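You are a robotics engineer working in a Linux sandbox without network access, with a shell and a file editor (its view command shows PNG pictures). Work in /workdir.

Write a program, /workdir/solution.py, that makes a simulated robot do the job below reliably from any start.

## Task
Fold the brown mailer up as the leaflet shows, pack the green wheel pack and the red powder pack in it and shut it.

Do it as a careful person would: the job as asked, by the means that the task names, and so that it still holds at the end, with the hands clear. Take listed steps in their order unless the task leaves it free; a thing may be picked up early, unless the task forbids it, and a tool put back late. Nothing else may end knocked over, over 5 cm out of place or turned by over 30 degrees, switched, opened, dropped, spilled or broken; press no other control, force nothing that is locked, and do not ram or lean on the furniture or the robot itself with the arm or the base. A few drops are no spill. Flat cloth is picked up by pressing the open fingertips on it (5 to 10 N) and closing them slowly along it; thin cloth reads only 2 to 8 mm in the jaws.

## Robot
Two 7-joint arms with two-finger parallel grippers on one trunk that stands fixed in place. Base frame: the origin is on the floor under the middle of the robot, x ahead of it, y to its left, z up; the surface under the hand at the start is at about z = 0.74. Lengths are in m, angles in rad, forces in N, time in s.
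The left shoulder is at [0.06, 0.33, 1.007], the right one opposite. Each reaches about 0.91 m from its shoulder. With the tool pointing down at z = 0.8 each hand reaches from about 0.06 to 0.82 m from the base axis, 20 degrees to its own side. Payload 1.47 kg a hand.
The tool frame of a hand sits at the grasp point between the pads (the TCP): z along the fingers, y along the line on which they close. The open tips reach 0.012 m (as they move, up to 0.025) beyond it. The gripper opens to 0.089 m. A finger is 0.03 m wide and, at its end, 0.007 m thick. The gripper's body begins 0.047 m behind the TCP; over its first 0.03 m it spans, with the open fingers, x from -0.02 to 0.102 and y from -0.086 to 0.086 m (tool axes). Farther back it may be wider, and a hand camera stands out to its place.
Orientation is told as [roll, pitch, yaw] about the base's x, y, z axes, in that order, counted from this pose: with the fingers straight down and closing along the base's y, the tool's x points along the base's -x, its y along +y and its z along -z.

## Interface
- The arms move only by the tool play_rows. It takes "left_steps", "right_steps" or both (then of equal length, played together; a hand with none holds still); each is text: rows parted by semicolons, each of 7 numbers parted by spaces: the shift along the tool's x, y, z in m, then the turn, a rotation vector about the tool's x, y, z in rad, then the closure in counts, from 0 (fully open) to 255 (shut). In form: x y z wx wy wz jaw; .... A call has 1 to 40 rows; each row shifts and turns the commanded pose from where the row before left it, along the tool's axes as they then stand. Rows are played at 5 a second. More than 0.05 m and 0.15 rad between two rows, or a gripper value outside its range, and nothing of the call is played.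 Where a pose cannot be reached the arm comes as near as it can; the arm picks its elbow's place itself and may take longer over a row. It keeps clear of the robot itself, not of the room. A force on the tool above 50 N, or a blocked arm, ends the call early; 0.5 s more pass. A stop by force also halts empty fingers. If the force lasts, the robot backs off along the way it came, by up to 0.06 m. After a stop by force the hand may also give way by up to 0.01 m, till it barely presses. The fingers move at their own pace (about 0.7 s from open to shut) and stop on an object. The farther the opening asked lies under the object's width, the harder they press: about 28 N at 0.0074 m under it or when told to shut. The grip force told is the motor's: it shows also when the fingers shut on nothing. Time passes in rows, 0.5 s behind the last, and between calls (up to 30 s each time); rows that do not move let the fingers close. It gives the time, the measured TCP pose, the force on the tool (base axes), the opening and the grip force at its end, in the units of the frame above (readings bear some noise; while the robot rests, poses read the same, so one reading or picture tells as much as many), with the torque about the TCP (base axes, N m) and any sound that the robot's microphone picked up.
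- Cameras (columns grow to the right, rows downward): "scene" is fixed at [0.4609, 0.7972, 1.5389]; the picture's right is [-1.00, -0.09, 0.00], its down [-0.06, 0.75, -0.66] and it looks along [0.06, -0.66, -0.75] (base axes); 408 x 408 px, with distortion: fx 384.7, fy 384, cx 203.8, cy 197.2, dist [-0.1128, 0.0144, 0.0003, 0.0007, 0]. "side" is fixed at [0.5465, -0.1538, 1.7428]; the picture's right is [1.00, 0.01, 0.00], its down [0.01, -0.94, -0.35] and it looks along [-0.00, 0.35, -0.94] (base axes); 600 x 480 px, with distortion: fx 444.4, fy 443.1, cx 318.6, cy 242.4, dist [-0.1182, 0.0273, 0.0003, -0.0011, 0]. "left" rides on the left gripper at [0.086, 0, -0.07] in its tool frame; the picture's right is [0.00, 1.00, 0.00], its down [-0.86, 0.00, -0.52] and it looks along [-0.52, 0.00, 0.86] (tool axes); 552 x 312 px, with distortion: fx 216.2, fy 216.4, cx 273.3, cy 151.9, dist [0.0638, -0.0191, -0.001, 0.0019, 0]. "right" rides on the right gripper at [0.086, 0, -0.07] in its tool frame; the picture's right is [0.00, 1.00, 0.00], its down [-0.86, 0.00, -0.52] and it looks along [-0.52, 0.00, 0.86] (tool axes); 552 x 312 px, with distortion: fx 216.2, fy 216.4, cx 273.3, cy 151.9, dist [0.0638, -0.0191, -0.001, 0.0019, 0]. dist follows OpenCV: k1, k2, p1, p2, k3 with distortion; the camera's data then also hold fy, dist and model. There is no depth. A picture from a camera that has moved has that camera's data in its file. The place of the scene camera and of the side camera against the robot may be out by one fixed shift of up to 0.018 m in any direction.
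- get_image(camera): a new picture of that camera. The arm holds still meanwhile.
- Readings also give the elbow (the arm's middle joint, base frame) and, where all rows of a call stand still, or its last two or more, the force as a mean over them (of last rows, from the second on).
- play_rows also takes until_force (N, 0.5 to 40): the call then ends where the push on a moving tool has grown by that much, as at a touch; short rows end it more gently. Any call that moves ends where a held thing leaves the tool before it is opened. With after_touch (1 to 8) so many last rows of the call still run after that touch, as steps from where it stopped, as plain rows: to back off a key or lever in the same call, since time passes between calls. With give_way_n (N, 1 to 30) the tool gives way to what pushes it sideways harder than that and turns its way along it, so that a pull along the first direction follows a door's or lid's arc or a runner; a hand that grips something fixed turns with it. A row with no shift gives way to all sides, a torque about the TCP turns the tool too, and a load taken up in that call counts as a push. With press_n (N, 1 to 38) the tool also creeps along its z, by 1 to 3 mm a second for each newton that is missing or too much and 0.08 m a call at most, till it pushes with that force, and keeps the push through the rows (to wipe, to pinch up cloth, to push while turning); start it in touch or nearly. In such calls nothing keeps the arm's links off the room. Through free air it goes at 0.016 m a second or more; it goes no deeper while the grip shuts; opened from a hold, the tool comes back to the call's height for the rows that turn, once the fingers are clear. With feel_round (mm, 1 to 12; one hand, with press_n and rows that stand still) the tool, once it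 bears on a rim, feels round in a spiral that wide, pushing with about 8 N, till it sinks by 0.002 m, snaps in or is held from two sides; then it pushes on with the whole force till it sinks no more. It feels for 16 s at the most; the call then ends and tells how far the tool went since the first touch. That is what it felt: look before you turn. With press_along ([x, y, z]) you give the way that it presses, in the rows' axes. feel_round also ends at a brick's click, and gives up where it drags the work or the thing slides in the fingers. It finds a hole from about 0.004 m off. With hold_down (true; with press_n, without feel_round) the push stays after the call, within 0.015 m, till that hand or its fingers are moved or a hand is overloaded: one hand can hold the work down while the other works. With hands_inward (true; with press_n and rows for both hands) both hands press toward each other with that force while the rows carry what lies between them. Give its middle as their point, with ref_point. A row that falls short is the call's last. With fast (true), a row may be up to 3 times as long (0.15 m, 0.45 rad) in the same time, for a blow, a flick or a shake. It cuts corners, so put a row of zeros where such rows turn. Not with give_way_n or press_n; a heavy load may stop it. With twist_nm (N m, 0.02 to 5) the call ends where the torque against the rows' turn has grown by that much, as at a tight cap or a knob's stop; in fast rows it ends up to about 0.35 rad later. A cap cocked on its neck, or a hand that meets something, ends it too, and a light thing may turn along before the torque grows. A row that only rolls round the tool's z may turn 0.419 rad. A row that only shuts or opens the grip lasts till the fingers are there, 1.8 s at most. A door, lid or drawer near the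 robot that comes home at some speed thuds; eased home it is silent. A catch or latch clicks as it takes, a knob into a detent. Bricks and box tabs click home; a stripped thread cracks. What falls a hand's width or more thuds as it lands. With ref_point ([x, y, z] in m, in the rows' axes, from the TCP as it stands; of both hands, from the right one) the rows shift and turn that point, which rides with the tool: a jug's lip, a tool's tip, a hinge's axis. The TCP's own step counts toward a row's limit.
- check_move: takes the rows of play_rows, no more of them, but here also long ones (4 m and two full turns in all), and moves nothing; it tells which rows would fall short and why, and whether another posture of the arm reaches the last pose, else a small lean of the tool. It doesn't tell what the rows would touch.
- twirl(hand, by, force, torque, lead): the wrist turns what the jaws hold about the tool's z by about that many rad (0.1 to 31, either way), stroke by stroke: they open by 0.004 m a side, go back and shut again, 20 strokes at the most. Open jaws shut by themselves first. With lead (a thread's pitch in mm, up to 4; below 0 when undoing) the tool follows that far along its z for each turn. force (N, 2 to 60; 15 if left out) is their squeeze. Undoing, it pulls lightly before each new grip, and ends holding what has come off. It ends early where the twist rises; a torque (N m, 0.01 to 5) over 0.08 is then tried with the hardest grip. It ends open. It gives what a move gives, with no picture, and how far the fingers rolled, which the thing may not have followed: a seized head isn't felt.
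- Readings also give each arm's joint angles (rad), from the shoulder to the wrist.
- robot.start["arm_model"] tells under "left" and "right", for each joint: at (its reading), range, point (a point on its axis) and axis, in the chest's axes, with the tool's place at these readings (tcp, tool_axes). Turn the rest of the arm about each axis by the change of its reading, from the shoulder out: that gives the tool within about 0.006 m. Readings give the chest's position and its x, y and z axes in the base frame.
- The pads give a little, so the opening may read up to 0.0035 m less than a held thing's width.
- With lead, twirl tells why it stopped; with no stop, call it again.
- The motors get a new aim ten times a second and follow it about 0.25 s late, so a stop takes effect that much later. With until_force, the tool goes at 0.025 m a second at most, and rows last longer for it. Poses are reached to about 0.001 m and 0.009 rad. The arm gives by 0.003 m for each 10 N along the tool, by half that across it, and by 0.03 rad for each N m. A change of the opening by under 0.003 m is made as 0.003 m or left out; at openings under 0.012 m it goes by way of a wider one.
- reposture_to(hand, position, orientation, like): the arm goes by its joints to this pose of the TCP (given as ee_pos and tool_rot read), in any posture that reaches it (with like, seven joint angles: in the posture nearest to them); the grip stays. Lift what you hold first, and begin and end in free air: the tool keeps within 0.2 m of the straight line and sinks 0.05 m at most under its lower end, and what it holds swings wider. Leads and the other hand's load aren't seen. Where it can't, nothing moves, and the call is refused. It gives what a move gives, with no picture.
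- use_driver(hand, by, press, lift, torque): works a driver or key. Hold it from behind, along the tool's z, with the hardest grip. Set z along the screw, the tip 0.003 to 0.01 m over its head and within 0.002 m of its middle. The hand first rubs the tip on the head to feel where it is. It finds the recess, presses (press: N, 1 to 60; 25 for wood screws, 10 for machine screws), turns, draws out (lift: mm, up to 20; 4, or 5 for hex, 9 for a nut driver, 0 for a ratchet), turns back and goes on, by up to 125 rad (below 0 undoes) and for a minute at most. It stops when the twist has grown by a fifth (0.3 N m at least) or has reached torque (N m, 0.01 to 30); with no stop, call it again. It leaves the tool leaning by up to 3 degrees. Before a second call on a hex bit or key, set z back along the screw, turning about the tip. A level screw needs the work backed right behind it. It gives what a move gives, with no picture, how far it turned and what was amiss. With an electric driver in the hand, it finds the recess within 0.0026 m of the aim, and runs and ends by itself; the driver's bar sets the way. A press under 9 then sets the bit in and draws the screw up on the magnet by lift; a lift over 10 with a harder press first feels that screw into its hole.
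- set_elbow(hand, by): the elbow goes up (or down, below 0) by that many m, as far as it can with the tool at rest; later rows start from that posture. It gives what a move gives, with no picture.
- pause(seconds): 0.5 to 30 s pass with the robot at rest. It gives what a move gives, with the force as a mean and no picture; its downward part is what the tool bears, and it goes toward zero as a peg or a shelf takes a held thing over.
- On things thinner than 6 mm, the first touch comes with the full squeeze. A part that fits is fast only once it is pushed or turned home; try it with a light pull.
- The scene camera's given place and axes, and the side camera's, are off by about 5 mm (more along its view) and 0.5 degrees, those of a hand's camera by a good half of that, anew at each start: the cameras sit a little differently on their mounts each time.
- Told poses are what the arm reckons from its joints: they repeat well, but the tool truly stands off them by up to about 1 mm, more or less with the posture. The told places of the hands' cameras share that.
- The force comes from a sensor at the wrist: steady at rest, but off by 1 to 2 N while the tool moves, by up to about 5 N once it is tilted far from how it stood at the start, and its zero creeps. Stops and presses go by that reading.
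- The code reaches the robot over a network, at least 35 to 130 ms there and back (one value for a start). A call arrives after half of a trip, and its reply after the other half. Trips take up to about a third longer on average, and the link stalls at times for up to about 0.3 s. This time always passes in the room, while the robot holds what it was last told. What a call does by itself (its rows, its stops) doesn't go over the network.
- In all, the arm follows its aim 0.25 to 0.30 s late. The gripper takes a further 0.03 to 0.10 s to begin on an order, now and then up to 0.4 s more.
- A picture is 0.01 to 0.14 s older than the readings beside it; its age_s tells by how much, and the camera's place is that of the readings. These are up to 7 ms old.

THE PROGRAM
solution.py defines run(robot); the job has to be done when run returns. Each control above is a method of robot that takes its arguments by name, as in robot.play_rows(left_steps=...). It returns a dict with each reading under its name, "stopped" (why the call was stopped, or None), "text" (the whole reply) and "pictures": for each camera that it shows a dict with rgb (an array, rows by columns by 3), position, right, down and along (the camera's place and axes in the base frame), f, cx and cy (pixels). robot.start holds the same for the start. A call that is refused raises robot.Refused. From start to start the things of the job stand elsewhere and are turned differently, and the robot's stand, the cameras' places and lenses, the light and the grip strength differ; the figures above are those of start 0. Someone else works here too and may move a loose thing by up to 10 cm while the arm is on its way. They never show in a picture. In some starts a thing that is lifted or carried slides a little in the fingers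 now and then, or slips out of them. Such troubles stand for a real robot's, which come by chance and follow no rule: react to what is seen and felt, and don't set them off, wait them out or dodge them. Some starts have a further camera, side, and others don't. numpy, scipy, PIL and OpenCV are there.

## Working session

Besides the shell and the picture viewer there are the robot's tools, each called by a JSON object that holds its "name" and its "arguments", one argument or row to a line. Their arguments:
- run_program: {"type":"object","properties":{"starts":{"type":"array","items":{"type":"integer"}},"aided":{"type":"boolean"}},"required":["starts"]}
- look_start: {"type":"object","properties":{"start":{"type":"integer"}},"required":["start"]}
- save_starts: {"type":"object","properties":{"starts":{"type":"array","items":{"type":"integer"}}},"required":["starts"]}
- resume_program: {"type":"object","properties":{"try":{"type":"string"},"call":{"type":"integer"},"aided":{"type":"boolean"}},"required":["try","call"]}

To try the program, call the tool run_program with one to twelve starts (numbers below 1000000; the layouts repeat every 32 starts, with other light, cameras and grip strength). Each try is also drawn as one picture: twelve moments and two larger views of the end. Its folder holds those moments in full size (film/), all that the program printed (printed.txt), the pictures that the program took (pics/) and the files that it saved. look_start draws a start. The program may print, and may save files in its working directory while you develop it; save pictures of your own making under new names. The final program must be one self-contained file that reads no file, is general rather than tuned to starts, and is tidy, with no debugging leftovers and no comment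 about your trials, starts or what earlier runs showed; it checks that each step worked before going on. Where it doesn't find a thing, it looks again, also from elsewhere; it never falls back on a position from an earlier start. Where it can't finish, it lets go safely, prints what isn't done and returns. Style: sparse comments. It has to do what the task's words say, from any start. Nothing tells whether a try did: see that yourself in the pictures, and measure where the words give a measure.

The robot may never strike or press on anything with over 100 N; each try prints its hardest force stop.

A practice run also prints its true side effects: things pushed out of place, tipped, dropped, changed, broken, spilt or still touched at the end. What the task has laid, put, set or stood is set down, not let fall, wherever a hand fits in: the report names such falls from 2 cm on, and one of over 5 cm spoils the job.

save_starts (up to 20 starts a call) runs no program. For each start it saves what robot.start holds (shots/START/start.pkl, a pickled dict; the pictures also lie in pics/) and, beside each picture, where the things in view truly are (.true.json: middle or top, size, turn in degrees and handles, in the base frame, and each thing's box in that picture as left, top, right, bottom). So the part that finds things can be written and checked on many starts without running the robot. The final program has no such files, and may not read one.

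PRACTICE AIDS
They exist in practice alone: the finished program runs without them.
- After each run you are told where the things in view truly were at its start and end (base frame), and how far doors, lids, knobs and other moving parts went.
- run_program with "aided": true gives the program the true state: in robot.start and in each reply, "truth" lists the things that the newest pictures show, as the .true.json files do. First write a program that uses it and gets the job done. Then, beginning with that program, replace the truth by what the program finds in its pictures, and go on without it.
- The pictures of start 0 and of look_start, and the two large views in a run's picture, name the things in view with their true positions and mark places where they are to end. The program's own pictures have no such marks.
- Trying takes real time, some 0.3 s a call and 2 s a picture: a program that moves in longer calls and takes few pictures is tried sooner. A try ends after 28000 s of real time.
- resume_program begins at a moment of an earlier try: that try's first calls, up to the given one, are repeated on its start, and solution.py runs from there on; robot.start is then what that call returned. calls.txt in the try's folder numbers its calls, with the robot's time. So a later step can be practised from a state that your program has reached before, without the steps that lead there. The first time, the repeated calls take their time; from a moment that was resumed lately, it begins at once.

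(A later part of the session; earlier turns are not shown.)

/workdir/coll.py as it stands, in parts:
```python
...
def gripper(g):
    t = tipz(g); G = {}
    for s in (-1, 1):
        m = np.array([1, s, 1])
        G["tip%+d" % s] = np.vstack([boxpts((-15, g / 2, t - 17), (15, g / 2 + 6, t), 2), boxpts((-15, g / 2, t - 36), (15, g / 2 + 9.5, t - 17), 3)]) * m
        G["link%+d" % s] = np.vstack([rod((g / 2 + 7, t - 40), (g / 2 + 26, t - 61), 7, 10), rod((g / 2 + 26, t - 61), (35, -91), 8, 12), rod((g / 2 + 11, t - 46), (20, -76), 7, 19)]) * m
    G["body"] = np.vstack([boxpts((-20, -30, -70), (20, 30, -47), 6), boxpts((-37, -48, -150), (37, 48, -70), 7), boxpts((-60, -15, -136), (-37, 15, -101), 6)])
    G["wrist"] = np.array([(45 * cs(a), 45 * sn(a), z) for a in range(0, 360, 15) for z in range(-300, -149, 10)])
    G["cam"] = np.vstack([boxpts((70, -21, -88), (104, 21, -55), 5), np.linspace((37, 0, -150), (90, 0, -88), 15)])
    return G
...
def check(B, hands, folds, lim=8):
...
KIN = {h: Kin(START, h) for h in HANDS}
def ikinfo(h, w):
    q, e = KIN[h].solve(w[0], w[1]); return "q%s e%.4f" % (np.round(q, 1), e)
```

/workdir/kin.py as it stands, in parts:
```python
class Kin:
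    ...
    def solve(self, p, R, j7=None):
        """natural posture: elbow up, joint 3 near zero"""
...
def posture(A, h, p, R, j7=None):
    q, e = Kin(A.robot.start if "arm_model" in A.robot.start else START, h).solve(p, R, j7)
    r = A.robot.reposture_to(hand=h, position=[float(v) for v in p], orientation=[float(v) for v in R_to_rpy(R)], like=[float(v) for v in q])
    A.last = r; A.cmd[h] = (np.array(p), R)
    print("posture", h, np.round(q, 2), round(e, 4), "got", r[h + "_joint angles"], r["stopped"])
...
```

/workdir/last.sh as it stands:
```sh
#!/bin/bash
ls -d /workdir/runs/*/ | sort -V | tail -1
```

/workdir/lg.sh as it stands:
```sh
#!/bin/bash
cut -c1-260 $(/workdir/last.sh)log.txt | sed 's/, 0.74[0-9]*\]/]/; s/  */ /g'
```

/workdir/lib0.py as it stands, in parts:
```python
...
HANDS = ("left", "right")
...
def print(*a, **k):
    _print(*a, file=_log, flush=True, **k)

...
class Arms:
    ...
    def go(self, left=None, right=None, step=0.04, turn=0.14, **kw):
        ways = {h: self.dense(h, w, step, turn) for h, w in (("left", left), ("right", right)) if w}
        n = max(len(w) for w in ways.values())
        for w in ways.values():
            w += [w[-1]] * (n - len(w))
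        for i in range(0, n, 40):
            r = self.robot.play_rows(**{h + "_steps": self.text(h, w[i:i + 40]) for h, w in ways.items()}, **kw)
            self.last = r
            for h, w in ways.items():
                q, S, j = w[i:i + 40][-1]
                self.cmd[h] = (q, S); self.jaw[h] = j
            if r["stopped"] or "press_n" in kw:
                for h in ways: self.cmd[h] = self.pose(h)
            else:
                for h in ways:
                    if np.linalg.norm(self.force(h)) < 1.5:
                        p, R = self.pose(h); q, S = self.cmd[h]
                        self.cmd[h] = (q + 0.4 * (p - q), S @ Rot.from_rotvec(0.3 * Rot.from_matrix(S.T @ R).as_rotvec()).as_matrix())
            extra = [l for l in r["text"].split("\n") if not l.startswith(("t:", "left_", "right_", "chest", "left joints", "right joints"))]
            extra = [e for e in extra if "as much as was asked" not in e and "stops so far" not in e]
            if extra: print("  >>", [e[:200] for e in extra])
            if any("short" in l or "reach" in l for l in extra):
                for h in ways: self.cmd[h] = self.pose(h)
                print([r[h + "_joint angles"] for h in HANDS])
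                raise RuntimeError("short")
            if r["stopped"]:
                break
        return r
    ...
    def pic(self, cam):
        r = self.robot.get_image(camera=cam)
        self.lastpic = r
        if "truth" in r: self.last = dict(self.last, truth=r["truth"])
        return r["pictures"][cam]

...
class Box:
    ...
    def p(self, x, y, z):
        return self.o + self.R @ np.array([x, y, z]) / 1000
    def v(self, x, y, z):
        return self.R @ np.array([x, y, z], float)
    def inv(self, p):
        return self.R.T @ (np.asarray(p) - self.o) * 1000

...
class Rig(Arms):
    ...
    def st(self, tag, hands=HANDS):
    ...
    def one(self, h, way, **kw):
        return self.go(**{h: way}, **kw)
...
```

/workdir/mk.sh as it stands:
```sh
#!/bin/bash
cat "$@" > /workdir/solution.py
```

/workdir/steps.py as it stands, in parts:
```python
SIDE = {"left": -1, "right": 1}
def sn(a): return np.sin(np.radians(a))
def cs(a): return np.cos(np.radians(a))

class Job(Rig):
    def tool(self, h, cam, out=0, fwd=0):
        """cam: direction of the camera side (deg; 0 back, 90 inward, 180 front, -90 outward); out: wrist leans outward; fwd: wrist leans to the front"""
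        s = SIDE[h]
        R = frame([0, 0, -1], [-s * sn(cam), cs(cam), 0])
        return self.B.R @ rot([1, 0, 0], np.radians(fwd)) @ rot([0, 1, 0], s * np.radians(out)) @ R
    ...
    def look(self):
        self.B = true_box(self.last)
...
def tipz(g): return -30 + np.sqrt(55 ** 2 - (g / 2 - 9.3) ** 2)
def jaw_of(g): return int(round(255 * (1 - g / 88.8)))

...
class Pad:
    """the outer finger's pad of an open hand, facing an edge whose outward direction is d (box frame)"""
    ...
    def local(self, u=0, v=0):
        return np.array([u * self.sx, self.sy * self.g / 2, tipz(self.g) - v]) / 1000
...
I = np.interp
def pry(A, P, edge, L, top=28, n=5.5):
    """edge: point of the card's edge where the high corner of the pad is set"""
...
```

View /workdir/v/a.png

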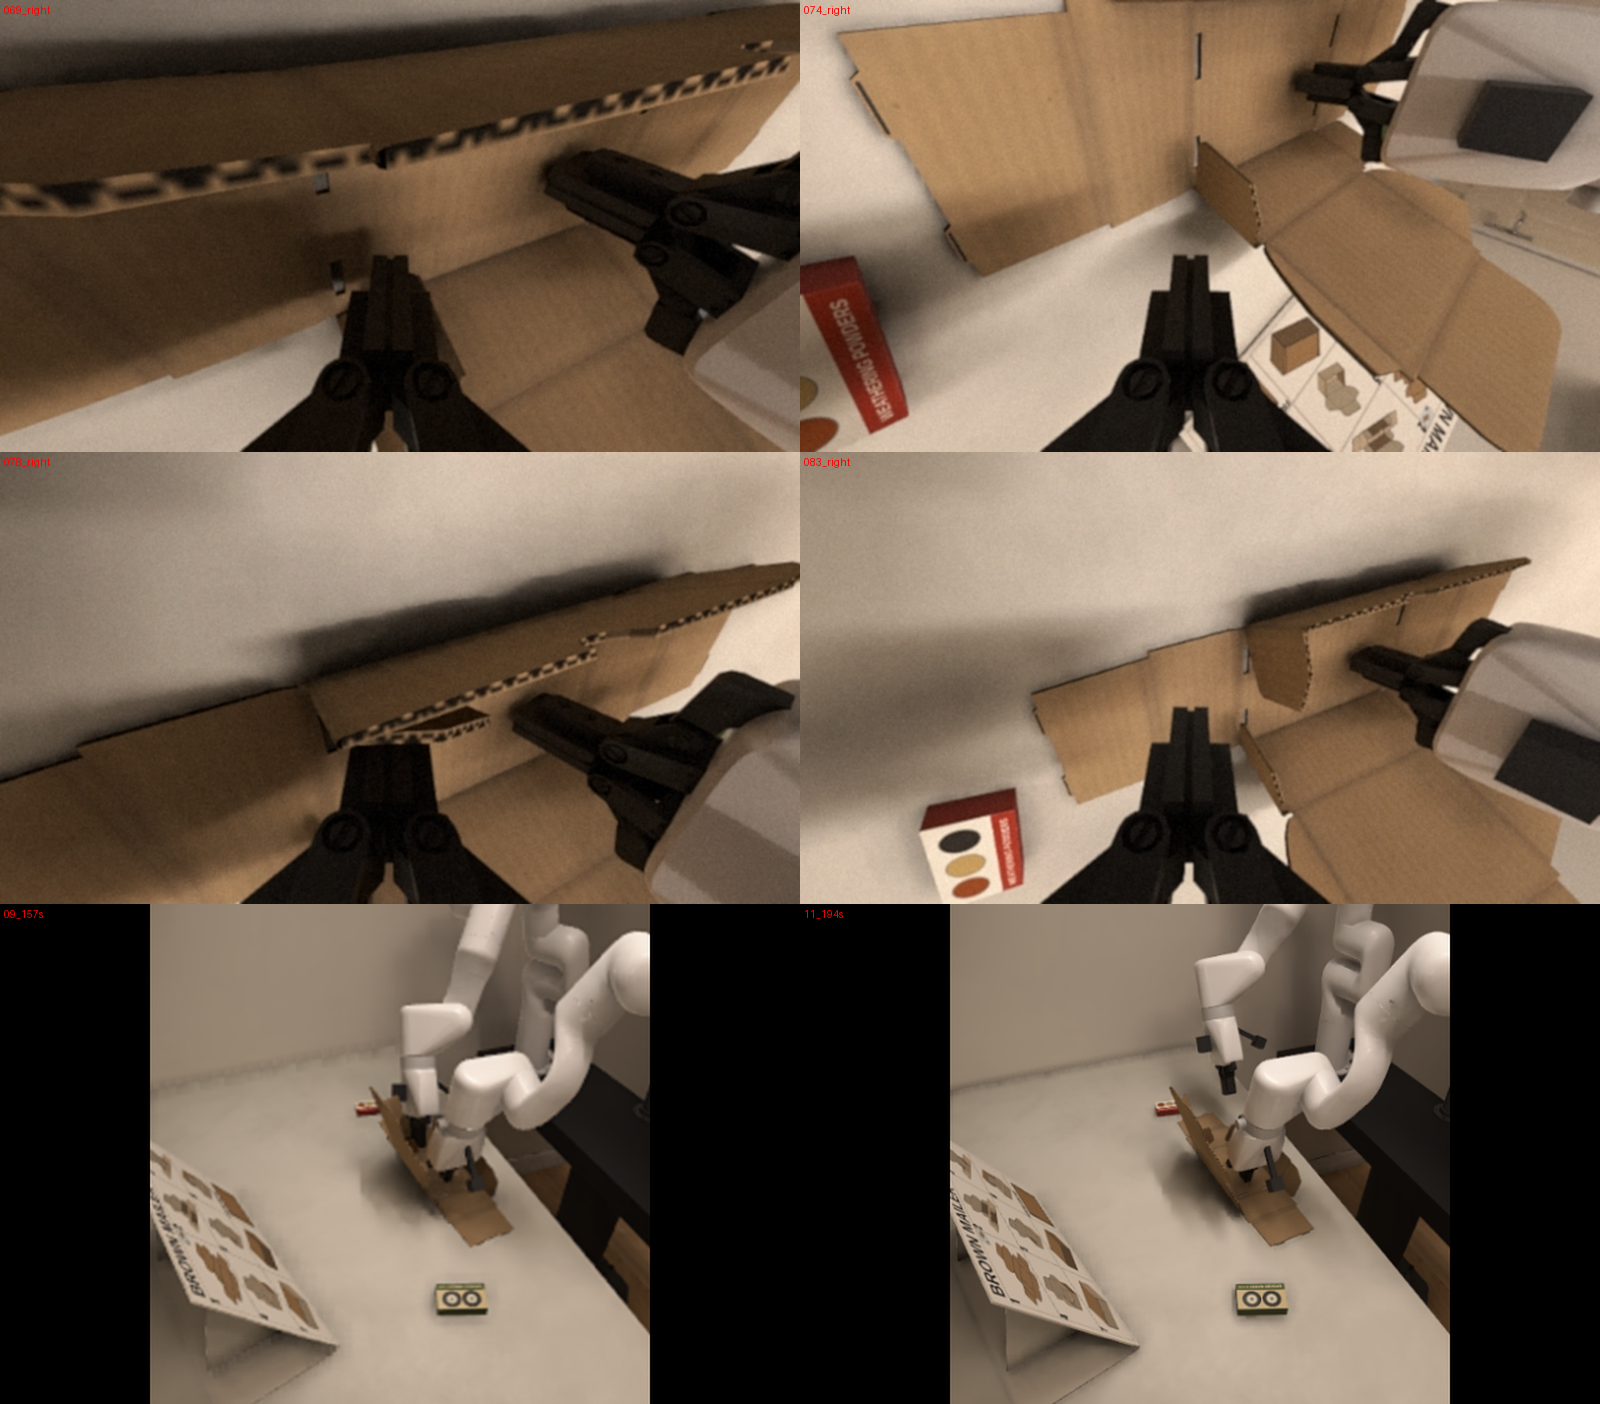

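```bash
cd /workdir; sed -i 's/boxpts((-60, -15, -136), (-37, 15, -101), 6)/boxpts((-72, -18, -142), (-37, 18, -95), 6)/' coll.py
python3 - <<'E'
s=open('lib0.py').read()
s=s.replace('''            if r["stopped"]:
                break''','''            if r["stopped"] and "held thing" in r["stopped"]:
                return self.go(**{h: w[-1:] for h, w in ways.items()}, step=step, turn=turn, **kw)
            if r["stopped"]:
                break''')
open('lib0.py','w').write(s)
E
cat >> steps.py <<'E'

def side_raise(A, h):
    s = SIDE[h]; P = Pad(A, h, (s, 0), 180, 50, s)
    A.one(h, [P((s * 221, 14, 100), 6)])
    pry(A, P, (s * 215.3, 14), 125, 30, 4)
    A.look(); P = Pad(A, h, (s, 0), 180, 50, s)
    def at(t):
        if t <= 60: return P((s * (83.3 + 130 * cs(t) + 1.5 * sn(t)), 0, 1.5 + 130 * sn(t) - 1.5 * cs(t)), 30, v=I(t, [15, 40], [6, 13]))
        return P((s * (83.3 + 117 * cs(t) + 1.5 * sn(t)), 0, 1.5 + 117 * sn(t) - 1.5 * cs(t)), 30)
    A.one(h, [at(t) for t in np.arange(15, 46, 2)]); A.pic(h); A.st("s45", [h])
    A.one(h, [at(t) for t in range(48, 73, 3)]); A.pic(h); A.st("s72", [h])
    A.one(h, [at(t) for t in range(75, 94, 3)]); A.pic(h); A.st("s93", [h])
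    A.one(h, [P((s * 130, 0, 105), 30), P((s * 190, 0, 100), 30), P((s * 225, 0, 85), 30)]); A.pic(h); A.st("free", [h])

def lead(A, h, x, z, out, g=28, fwd=6, y=0):
    """pose with the pad's tip edge of the inner finger at x, z"""
    s = SIDE[h]; R = A.tool(h, 180, out, fwd); sy = np.sign(R[:, 1] @ A.B.v(-s, 0, 0))
    return A.B.p(s * x, y, z) - R @ np.array([0, sy * g / 2, tipz(g)]) / 1000, R, jaw_of(g)

def side_roll(A, h):
    push = lambda t: lead(A, h, 83.3 + 95 * cs(t) + 7.5 * sn(t), 1.5 + 95 * sn(t) - 7.5 * cs(t), I(t, [45, 90], [48, 15]))
    A.one(h, [lead(A, h, 230, 70, 48), lead(A, h, 190, 40, 48)])
    A.one(h, [push(t) for t in range(30, 91, 4)]); A.pic(h); A.st("up", [h])
    over = lambda f: lead(A, h, 83 - 24 * sn(f) + 7.5 * cs(f), 65.5 + 31 * cs(f) + 1.5 * sn(f), 15 - f / 18)
    A.one(h, [over(f) for f in range(0, 46, 5)]); A.pic(h); A.st("o45", [h])
    A.one(h, [over(f) for f in range(50, 91, 5)]); A.pic(h); A.st("o90", [h])
    A.one(h, [lead(A, h, 59, z, 8) for z in range(64, 45, -3)]); A.pic(h); A.st("z46", [h])
    A.one(h, [lead(A, h, 59, z, I(z, [25, 46], [0, 8])) for z in range(43, 24, -3)]); A.pic(h); A.st("z25", [h])
    for g in (22, 16, 11, 6):
        A.one(h, [lead(A, h, min(87 - g, 77), 25, 0, g)] * 3); A.pic(h); A.st("g%d" % g, [h])
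E
cat > exp/e17.py <<'E'
def run(robot):
    A = Job(robot); A.look()
    side_raise(A, "right"); A.look()
    side_roll(A, "right")
    A.one("right", [lead(A, "right", 65, 25, 0, 30), lead(A, "right", 65, 25, 0, 30), lead(A, "right", 65, 110, 0, 30)]); A.pic("right"); A.st("end")
E
cat > t2.py <<'E'
exec(open('/workdir/coll.py').read())
hold=A.w("left",35,0,3,A.tool("left",-90,15))
base={"front":70,"back":71,("ear_back",1):80,("ear_front",1):90,("wing",1):38}
h="right"; ims=[]
for w,f in ((lead(A,h,59,25,0),(90,80,80)),(lead(A,h,59,67,10),(90,45,45)),(lead(A,h,90.5,96,15),(90,0,0)),(lead(A,h,156,63,48),(45,0,0))):
    f=dict(base,**{})|{("outer",1):f[0],("top",1):f[1],("inner",1):f[2]}
    print([c for c in check(A.B,[hold,w],f) if 'floor' not in c], ikinfo(h,w))
P=Pad(A,h,(1,0),180,50,1)
for w in (P((215,14,1),6,0,5,14),P((215,14,13),16,18,5,14),P((78,0,118),30)):
    print([c for c in check(A.B,[hold,w],base) if 'floor' not in c], ikinfo(h,w), A.B.inv(w[0]+w[1]@P.local(-14)))
E
python3 t2.py; ./mk.sh lib0.py kin.py steps.py exp/e17.py
```

```text
['1tip-1-ear_frontR 5', '1tip-1-ear_backR -1', '1tip-1-outerR 2', '1tip-1-topR 3', '1link-1-outerR 2', '1link-1-topR 2', '1tip+1-innerR 1'] q[ 0.6  0.3  0.   2.2 -0.1  0.5 -2.5] e0.0000
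['1tip-1-ear_frontR 7', '1tip-1-ear_backR 5', '1tip-1-outerR 2', '1tip-1-topR 2', '1tip-1-innerR 7', '1tip+1-innerR -1'] q[ 0.5  0.2  0.   2.3  0.2  0.5 -2.8] e0.0000
['1tip+1-innerR -0', '1link+1-innerR 3'] q[ 0.4  0.1  0.   2.4  0.4  0.5 -3. ] e0.0000
['1tip+1-innerR -1', '1link+1-innerR -0'] q[ 0.   0.2 -0.   2.4  1.2  0.9  2.1] e0.0000
['1tip-1-innerR -1', '1tip+1-topR 7', '1tip+1-innerR 3'] q[ 0.1  0.3  0.2  2.4  0.1  0.5 -3.1] e0.0005 [217.4404 -13.8935   1.    ]
['1tip-1-innerR 1'] q[0.4 0.2 0.  2.5 1.3 0.2 2.2] e0.0001 [214.9451 -12.7361   4.6827]
[] q[ 0.4  0.1 -0.   2.3  0.8  0.7  3. ] e0.0000 [ 78. -14. 118.]
```

```bash
cd /workdir; python3 - <<'E'
s=open('steps.py').read()
i=s.index('def side_raise')
s=s[:i]+'''def side_raise(A, h):
    s = SIDE[h]; P = Pad(A, h, (s, 0), 0, 50, -s)
    w = P((s * 225, 0, 130), 6); posture(A, h, w[0], w[1])
    pry(A, P, (s * 215.3, -14), 125, 30, 4)
    A.look(); P = Pad(A, h, (s, 0), 0, 50, -s)
    def at(t):
        if t <= 60: return P((s * (83.3 + 130 * cs(t) + 1.5 * sn(t)), 0, 1.5 + 130 * sn(t) - 1.5 * cs(t)), 30, v=I(t, [15, 40], [6, 13]))
        return P((s * (83.3 + 117 * cs(t) + 1.5 * sn(t)), 0, 1.5 + 117 * sn(t) - 1.5 * cs(t)), 30)
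    A.one(h, [at(t) for t in np.arange(15, 46, 2)]); A.pic(h); A.st("s45", [h])
    A.one(h, [at(t) for t in range(48, 73, 3)]); A.pic(h); A.st("s72", [h])
    A.one(h, [at(t) for t in range(75, 94, 3)]); A.pic(h); A.st("s93", [h])
    A.one(h, [P((s * 130, 0, 105), 30), P((s * 200, 0, 110), 20), P((s * 250, 0, 150), 10)]); A.pic(h); A.st("free", [h])

def lead(A, h, x, z, out, g=28, fwd=4, y=0, yaw=0):
    """pose with the pad's tip edge of the inner finger at x, z"""
    s = SIDE[h]; R = A.tool(h, 180 + yaw, out, fwd); sy = np.sign(R[:, 1] @ A.B.v(-s, 0, 0))
    return A.B.p(s * x, y, z) - R @ np.array([0, sy * g / 2, tipz(g)]) / 1000, R, jaw_of(g)

def side_roll(A, h):
    s = SIDE[h]
    def push(t):
        return lead(A, h, 83.3 + 132 * cs(t) + 9, I(t, [30, 60, 80, 90], [52, 100, 108, 97]), 8, yaw=I(t, [40, 80], [YAW, 0]))
    w = lead(A, h, 225, 150, 8, yaw=YAW); posture(A, h, w[0], w[1], -2.5 * s)
    A.one(h, [lead(A, h, 225, 52, 8, yaw=YAW)])
    A.one(h, [push(t) for t in range(30, 91, 4)]); A.pic(h); A.st("up", [h])
    over = lambda f: lead(A, h, 83 - 24 * sn(f) + 8.5 * cs(f), 65.5 + 31 * cs(f) + 1.5 * sn(f), 8)
    A.one(h, [over(f) for f in range(0, 46, 5)]); A.pic(h); A.st("o45", [h])
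    A.one(h, [over(f) for f in range(50, 91, 5)]); A.pic(h); A.st("o90", [h])
    A.one(h, [lead(A, h, 59, z, 8) for z in range(64, 45, -3)]); A.pic(h); A.st("z46", [h])
    A.one(h, [lead(A, h, 59, z, I(z, [25, 46], [0, 8])) for z in range(43, 24, -3)]); A.pic(h); A.st("z25", [h])
    for g in (22, 16, 11, 6):
        A.one(h, [lead(A, h, min(87 - g, 77), 25, 0, g)] * 3); A.pic(h); A.st("g%d" % g, [h])
YAW = 20
'''
open('steps.py','w').write(s)
E
cat > t2.py <<'E'
exec(open('/workdir/coll.py').read())
print(KIN['right'].rng, KIN['left'].rng)
for h in HANDS:
  for yaw in (20,0): 
    for x,z in ((225,52),(120,108),(91,97),(59,60)):
        w=lead(A,h,x,z,8,yaw=yaw); print(h,yaw,x,np.round(KIN[h].solve(w[0],w[1],-2.5*SIDE[h])[0],2))
E
python3 t2.py; ./mk.sh lib0.py kin.py steps.py exp/e17.py
```

```text
[[-3.0543  3.0543]
 [-2.0246  2.0595]
 [-3.0543  3.0543]
 [-0.0524  3.1591]
 [-3.0543  3.0543]
 [-1.6581  3.1067]
 [-3.0543  3.0543]] [[-3.0543  3.0543]
 [-2.0246  2.0595]
 [-3.0543  3.0543]
 [-0.0524  3.1591]
 [-3.0543  3.0543]
 [-1.6581  3.1067]
 [-3.0543  3.0543]]
left 20 225 [ 0.18  0.09 -0.    2.45  0.26  0.52  2.74]
left 20 120 [ 0.41  0.05 -0.01  2.32  0.17  0.66  3.05]
left 20 91 [ 0.72  0.11 -0.27  2.29  0.21  0.64  3.05]
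left 20 59 [ 0.87  0.24 -0.35  2.25  0.32  0.55  3.05]
left 0 225 [ 0.32  0.08 -0.14  2.47  0.28  0.51  3.05]
left 0 120 [ 0.99  0.04 -0.6   2.34  0.2   0.66  3.05]
left 0 91 [ 1.78  0.43 -1.37  2.26  0.75  0.8   3.05]
left 0 59 [ 1.62  0.49 -1.13  2.22  0.84  0.74  3.05]
right 20 225 [-1.16  0.35  1.28  2.45 -0.41  0.54 -3.05]
right 20 120 [-0.08  0.05  0.48  2.32  0.13  0.66 -3.05]
right 20 91 [-0.01  0.11  0.47  2.29  0.07  0.63 -3.05]
right 20 59 [ 0.33  0.23  0.19  2.26  0.09  0.53 -3.05]
right 0 225 [-0.45  0.1   0.61  2.48  0.15  0.5  -3.05]
right 0 120 [ 0.4   0.03  0.    2.34  0.17  0.66 -2.87]
right 0 91 [ 0.46  0.09  0.    2.31  0.16  0.63 -2.81]
right 0 59 [ 0.52  0.21  0.    2.28  0.17  0.53 -2.76]
```

```bash
cd /workdir; sed -i 's/^YAW = 20/YAW = -22/; s/posture(A, h, w\[0\], w\[1\], -2.5 \* s)/posture(A, h, w[0], w[1], -2.5)/' steps.py; sed -i 's/(20,0)/(-22,0)/; s/-2.5\*SIDE\[h\]/-2.5/; 2d' t2.py; python3 t2.py;  ./mk.sh lib0.py kin.py steps.py exp/e17.py
```

```text
left -22 225 [ 0.18  0.07  0.    2.49  0.26  0.51 -2.81]
left -22 120 [ 0.41  0.02 -0.    2.35  0.17  0.65 -2.48]
left -22 91 [ 0.47  0.08 -0.    2.32  0.16  0.62 -2.42]
left -22 59 [ 0.53  0.2  -0.    2.29  0.17  0.52 -2.37]
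left 0 225 [-0.44  0.1   0.61  2.48  0.15  0.5  -3.05]
left 0 120 [ 0.4   0.03  0.    2.34  0.17  0.66 -2.87]
left 0 91 [ 0.46  0.09  0.    2.31  0.16  0.63 -2.81]
left 0 59 [ 0.52  0.21  0.    2.28  0.17  0.53 -2.76]
right -22 225 [ 0.18  0.07  0.    2.49  0.26  0.51 -2.81]
right -22 120 [ 0.41  0.02 -0.    2.35  0.17  0.65 -2.48]
right -22 91 [ 0.47  0.08 -0.    2.32  0.16  0.62 -2.42]
right -22 59 [ 0.53  0.2  -0.    2.29  0.17  0.52 -2.37]
right 0 225 [-0.45  0.1   0.61  2.48  0.15  0.5  -3.05]
right 0 120 [ 0.4   0.03  0.    2.34  0.17  0.66 -2.87]
right 0 91 [ 0.46  0.09  0.    2.31  0.16  0.63 -2.81]
right 0 59 [ 0.52  0.21  0.    2.28  0.17  0.53 -2.76]
```

{"name": "resume_program", "arguments": {
  "try": "033_start4",
  "call": 59,
  "aided": true
}}

```text
start 4: the program ran to its end; ended at 250 s after 37 calls; force stops 0; side effects: ml box is still touched; picture: runs/034_start4/film.png
truly, at the start (base frame, m): brown mailer middle [0.547, 0.012, 0.741], turned -104.0 degrees; green wheel pack middle [0.6, 0.312, 0.75], turned -20.0 degrees; brown mailer inside top [0.551, 0.011, 0.743], turned -104.0 degrees; red powder pack middle [0.57, -0.27, 0.749], turned 171.0 degrees; brown mailer left front ear middle [0.492, 0.133, 0.741], turned to -0.0 degrees (shut 90.0, open 0.0); brown mailer left inner wall middle [0.593, 0.19, 0.741], turned to 0.0 degrees (shut 90.0, open 0.0); brown mailer left wall top middle [0.584, 0.157, 0.741], turned to 0.0 degrees (shut 90.0, open 0.0); brown mailer left outer wall middle [0.576, 0.123, 0.741], turned to -0.0 degrees (shut 90.0, open 0.0); brown mailer front wall middle [0.465, 0.033, 0.741], turned to 0.0 degrees (shut 90.0, open 0.0); brown mailer left back ear middle [0.655, 0.092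, 0.741], turned to 0.0 degrees (shut 90.0, open 0.0); brown mailer right front ear middle [0.44, -0.068, 0.741], turned to -0.0 degrees (shut 90.0, open 0.0); brown mailer right inner wall middle [0.502, -0.166, 0.741], turned to 0.0 degrees (shut 90.0, open 0.0); brown mailer right wall top middle [0.51, -0.133, 0.741], turned to 0.0 degrees (shut 90.0, open 0.0); brown mailer right outer wall middle [0.519, -0.099, 0.741], turned to -0.0 degrees (shut 90.0, open 0.0); brown mailer back wall middle [0.63, -0.009, 0.741], turned to -0.0 degrees (shut 90.0, open 0.0); brown mailer left lid wing middle [0.735, 0.062, 0.741], turned to 0.0 degrees (shut 90.0, open 0.0)
truly, at the end (base frame, m): brown mailer middle [0.501, -0.01, 0.741], turned -85.0 degrees; green wheel pack middle [0.6, 0.312, 0.75], turned -20.0 degrees; brown mailer inside top [0.505, -0.01, 0.743], turned -85.0 degrees; red powder pack middle [0.57, -0.27, 0.749], turned 171.0 degrees; brown mailer right inner wall middle [0.508, -0.103, 0.817], turned to 60.4 degrees (shut 90.0, open 0.0); brown mailer back wall middle [0.567, -0.005, 0.771], turned to 67.5 degrees (shut 90.0, open 0.0); brown mailer left outer wall middle [0.492, 0.104, 0.742], turned to 0.6 degrees (shut 90.0, open 0.0); brown mailer front wall middle [0.434, -0.016, 0.77], turned to 65.7 degrees (shut 90.0, open 0.0); brown mailer right lid wing middle [0.593, -0.093, 0.854], turned to 38.3 degrees (shut 90.0, open 0.0); brown mailer left back ear middle [0.558, 0.098, 0.769], turned to -1.2 degrees (shut 90.0, open 0.0); brown mailer right wall top middle [0.51, -0.129, 0.797], turned to 31.3 degrees (shut 90.0, open 0.0); brown mailer left front ear middle [0.426, 0.088, 0.769], turned to -1.0 degrees (shut 90.0, open 0.0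); brown mailer right back ear middle [0.552, -0.092, 0.778], turned to 76.7 degrees (shut 90.0, open 0.0); brown mailer right front ear middle [0.463, -0.094, 0.779], turned to 89.5 degrees (shut 90.0, open 0.0); brown mailer right outer wall middle [0.509, -0.111, 0.768], turned to 55.5 degrees (shut 90.0, open 0.0); brown mailer left wall top middle [0.489, 0.139, 0.742], turned to -0.5 degrees (shut 90.0, open 0.0)
truly, parts that move: brown mailer left front ear turns from 90 (shut) to 0 (open) degrees: -0 at the start, -2.9 to -0 on the way, -1 at the end; brown mailer left inner wall turns from 90 (shut) to 0 (open) degrees: 0 at the start, 0 to 0.6 on the way, 0.5 at the end; brown mailer left wall top turns from 90 (shut) to 0 (open) degrees: 0 at the start, -0.5 to 0 on the way, -0.5 at the end; brown mailer left outer wall turns from 90 (shut) to 0 (open) degrees: -0 at the start, -0 to 0.6 on the way, 0.6 at the end; brown mailer front wall turns from 90 (shut) to 0 (open) degrees: 0 at the start, -0.1 to 136 on the way, 65.7 at the end; brown mailer left back ear turns from 90 (shut) to 0 (open) degrees: 0 at the start, -1.8 to 0 on the way, -1.2 at the end; brown mailer right front ear turns from 90 (shut) to 0 (open) degrees: -0 at the start, -2.9 to 160.1 on the way, 89.5 at the end; brown mailer right inner wall turns from 90 (shut) to 0 (open) degrees: 0 at the start, 0 to 103.9 on the way, 60.4 at the end
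```

```bash
cd /workdir; ./lg.sh
```

```text
posture right [ 0.22 0.1 -0. 2.14 0.13 0.89 0.05] 0.0 got [0.101, 0.101, 0.124, 2.142, 0.117, 0.887, 0.063] None
table 0.9 t=201 r[196.5 2.4 1.9] F[-0.1 -0.3 0.1] w49.5 oF[-4.2 -0.2 18.9] | M[0.503, -0.004] y-85.0 t0 F=69 B=71 LID=1 lfe=-1 rfe=95 lbe=-1 rbe=77
edge [213.6 -14.4 0.9] t=203 r[189.9 1.9 1.9] F[ 3.3 -0.4 0.2] w50.3 oF[-4.4 -0.3 19.2] | M[0.503, -0.004] y-85.0 t0 F=69 B=71 LID=1 lfe=-1 rfe=95 lbe=-1 rbe=77
over t=207 r[188.3 -2.1 23.7] F[4.2 0.4 0.2] w50.7 oF[-4.1 0.1 18.6] | M[0.503, -0.004] y-85.0 t0 F=69 B=71 LID=1 lfe=-1 rfe=95 lbe=-1 rbe=77 ro=4 rt=4 ri=4
pried t=209 r[182.4 -1.5 39.7] F[2.1 0.7 0.3] w50.3 oF[-4.1 -0.2 19.1] | M[0.503, -0.004] y-85.0 t0 F=69 B=71 LID=1 lfe=-1 rfe=95 lbe=-1 rbe=77 ro=10 rt=7 ri=6
s45 t=214 r[147.7 -0.7 91.4] F[ 0.5 0.6 -1. ] w49.9 oF[-4.8 -1. 20.8] | M[0.503, -0.004] y-85.0 t0 F=69 B=71 lfe=-1 rfe=95 lbe=-1 rbe=77 ro=35 rt=10 ri=9 rw=38
s72 t=216 r[ 98.7 -0.2 123.5] F[ 1. -0.2 0.1] w49.9 oF[-4.6 -1. 20.7] | M[0.503, -0.004] y-85.0 t0 F=69 B=71 lfe=-1 rfe=95 lbe=-1 rbe=79 ro=65 rt=8 ri=7 rw=38
s93 t=218 r[ 56.3 -0. 129.9] F[ 0.2 -0.1 0. ] w49.9 oF[-4.6 -1. 20.8] | M[0.503, -0.004] y-85.0 t0 F=69 B=71 LID=1 lfe=-1 rfe=95 lbe=-1 ro=87 rt=7 ri=6 rw=38
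free t=221 r[223.9 0.1 152.1] F[-0.2 0.3 0. ] w49.5 oF[-4.6 -0.9 20.7] | M[0.503, -0.004] y-85.0 t0 F=69 B=71 LID=1 lfe=-1 rfe=95 lbe=-1 rbe=77 ri=1
posture right [ 0.13 0. -0. 2.23 0.18 0.85 -2.84] 0.0 got [-0.072, 0.002, 0.206, 2.227, 0.178, 0.841, -2.831] None
up t=231 r[107.2 -0.2 95.4] F[0.6 0.4 0.1] w27.7 oF[-4.2 -0.9 20.8] | M[0.503, -0.004] y-85.0 t0 F=69 B=71 lfe=-1 rfe=95 lbe=-1 rbe=90 ro=90 rt=4 ri=4 rw=38
o45 t=233 r[86.5 0.6 88.1] F[1.3 0.9 2.2] w27.7 oF[-4. -0.7 20.4] | M[0.503, -0.004] y-85.0 t0 F=69 B=70 lfe=-1 rfe=107 lbe=-1 rbe=108 ro=96 rt=13 ri=11 rw=38
o90 t=236 r[72. 0.9 68.8] F[0.7 0. 5.4] ERR3.4 w28.1 oF[-3.7 -0.3 19.9] | M[0.503, -0.004] y-85.0 t0 F=69 B=68 lfe=-1 rfe=116 lbe=-1 rbe=115 ro=98 rt=61 ri=14 rw=38
z46 t=238 r[63.6 1.4 57.5] F[-7. -4.4 20.4] ERR15.5 w32.8 oF[-3.4 0.2 19.5] | M[0.503, -0.005] y-85.0 t0 F=68 B=68 lfe=-1 rfe=116 lbe=-1 rbe=116 ro=98 rt=60 ri=47 rw=38
z25 t=241 r[69.8 3.7 35. ] F[-1.3 0.5 13.9] ERR10.5 w44.9 oF[-3.3 -0. 19.7] | M[0.503, -0.005] y-85.0 t0 F=66 B=67 lfe=-1 rfe=89 lbe=-1 rbe=89 ro=89 rt=48 ri=97 rw=38
g22 t=242 r[69.9 3.7 35.1] F[-4. 1.5 13.1] ERR11.6 w44.5 oF[-3.2 -0.1 19.9] | M[0.503, -0.005] y-85.0 t0 F=66 B=67 lfe=-1 rfe=89 lbe=-1 rbe=89 ro=89 rt=46 ri=100 rw=38
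g16 t=244 r[70. 3.7 35.1] F[-8.5 3.6 11.2] ERR13.3 w44.1 oF[-3.1 -0.2 19.9] | M[0.503, -0.005] y-85.0 t0 F=66 B=67 lfe=-1 rfe=89 lbe=-1 rbe=89 ro=89 rt=45 ri=102 rw=38
g11 t=245 r[71.1 3.6 34.8] F[-10.4 3.8 10.7] ERR14.1 w44.1 oF[-1.4 0.3 19.2] | M[0.503, -0.006] y-85.0 t0 F=66 B=67 lfe=-1 rfe=89 lbe=-1 rbe=89 ro=89 rt=44 ri=103 rw=38
g6 t=246 r[71.2 3.6 34.8] F[-8.5 3.6 11.1] ERR13.2 w44.1 oF[-1.2 0.3 19.3] | M[0.503, -0.006] y-85.0 t0 F=66 B=67 lfe=-1 rfe=89 lbe=-1 rbe=89 ro=89 rt=43 ri=104 rw=38
 >> ['stopped in row 5 (right hand): the held thing left the tool; the commanded pose is now the measured one']
end t=250 l[-30.4 -0.9 6.5] F[ 0.1 -1.8 20.3] ERR4.4 r[ 80.2 0.3 110.9] F[0.4 0.8 0.1] w28.9 | M[0.501, -0.01] y-85.0 t0 F=66 B=68 lfe=-1 rfe=90 lbe=-1 rbe=77 lo=1 ro=56 rt=31 ri=60 rw=38
```

```bash
cd /workdir && ls && ls runs/034_start4 runs/034_start4/pics
```

```text
camlib.py
coll.py
exp
geo.py
kin.py
last.sh
leaf.py
lg.sh
lib0.py
mk.sh
model.py
mont.py
pics
poses.pkl
rect.py
runs
shots
solution.py
start0
steps.py
summ.py
t1.py
t2.py
tab.py
v
runs/034_start4:
calls.txt
film
film.png
log.txt
pics
printed.txt
solution.py

runs/034_start4/pics:
084_right.json
084_right.png
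094_right.json
094_right.png
096_right.json
096_right.png
098_right.json
098_right.png
100_right.json
100_right.png
105_right.json
105_right.png
107_right.json
107_right.png
109_right.json
109_right.png
112_right.json
112_right.png
114_right.json
114_right.png
116_right.json
116_right.png
118_right.json
118_right.png
120_right.json
120_right.png
122_right.json
122_right.png
125_right.json
125_right.png
```

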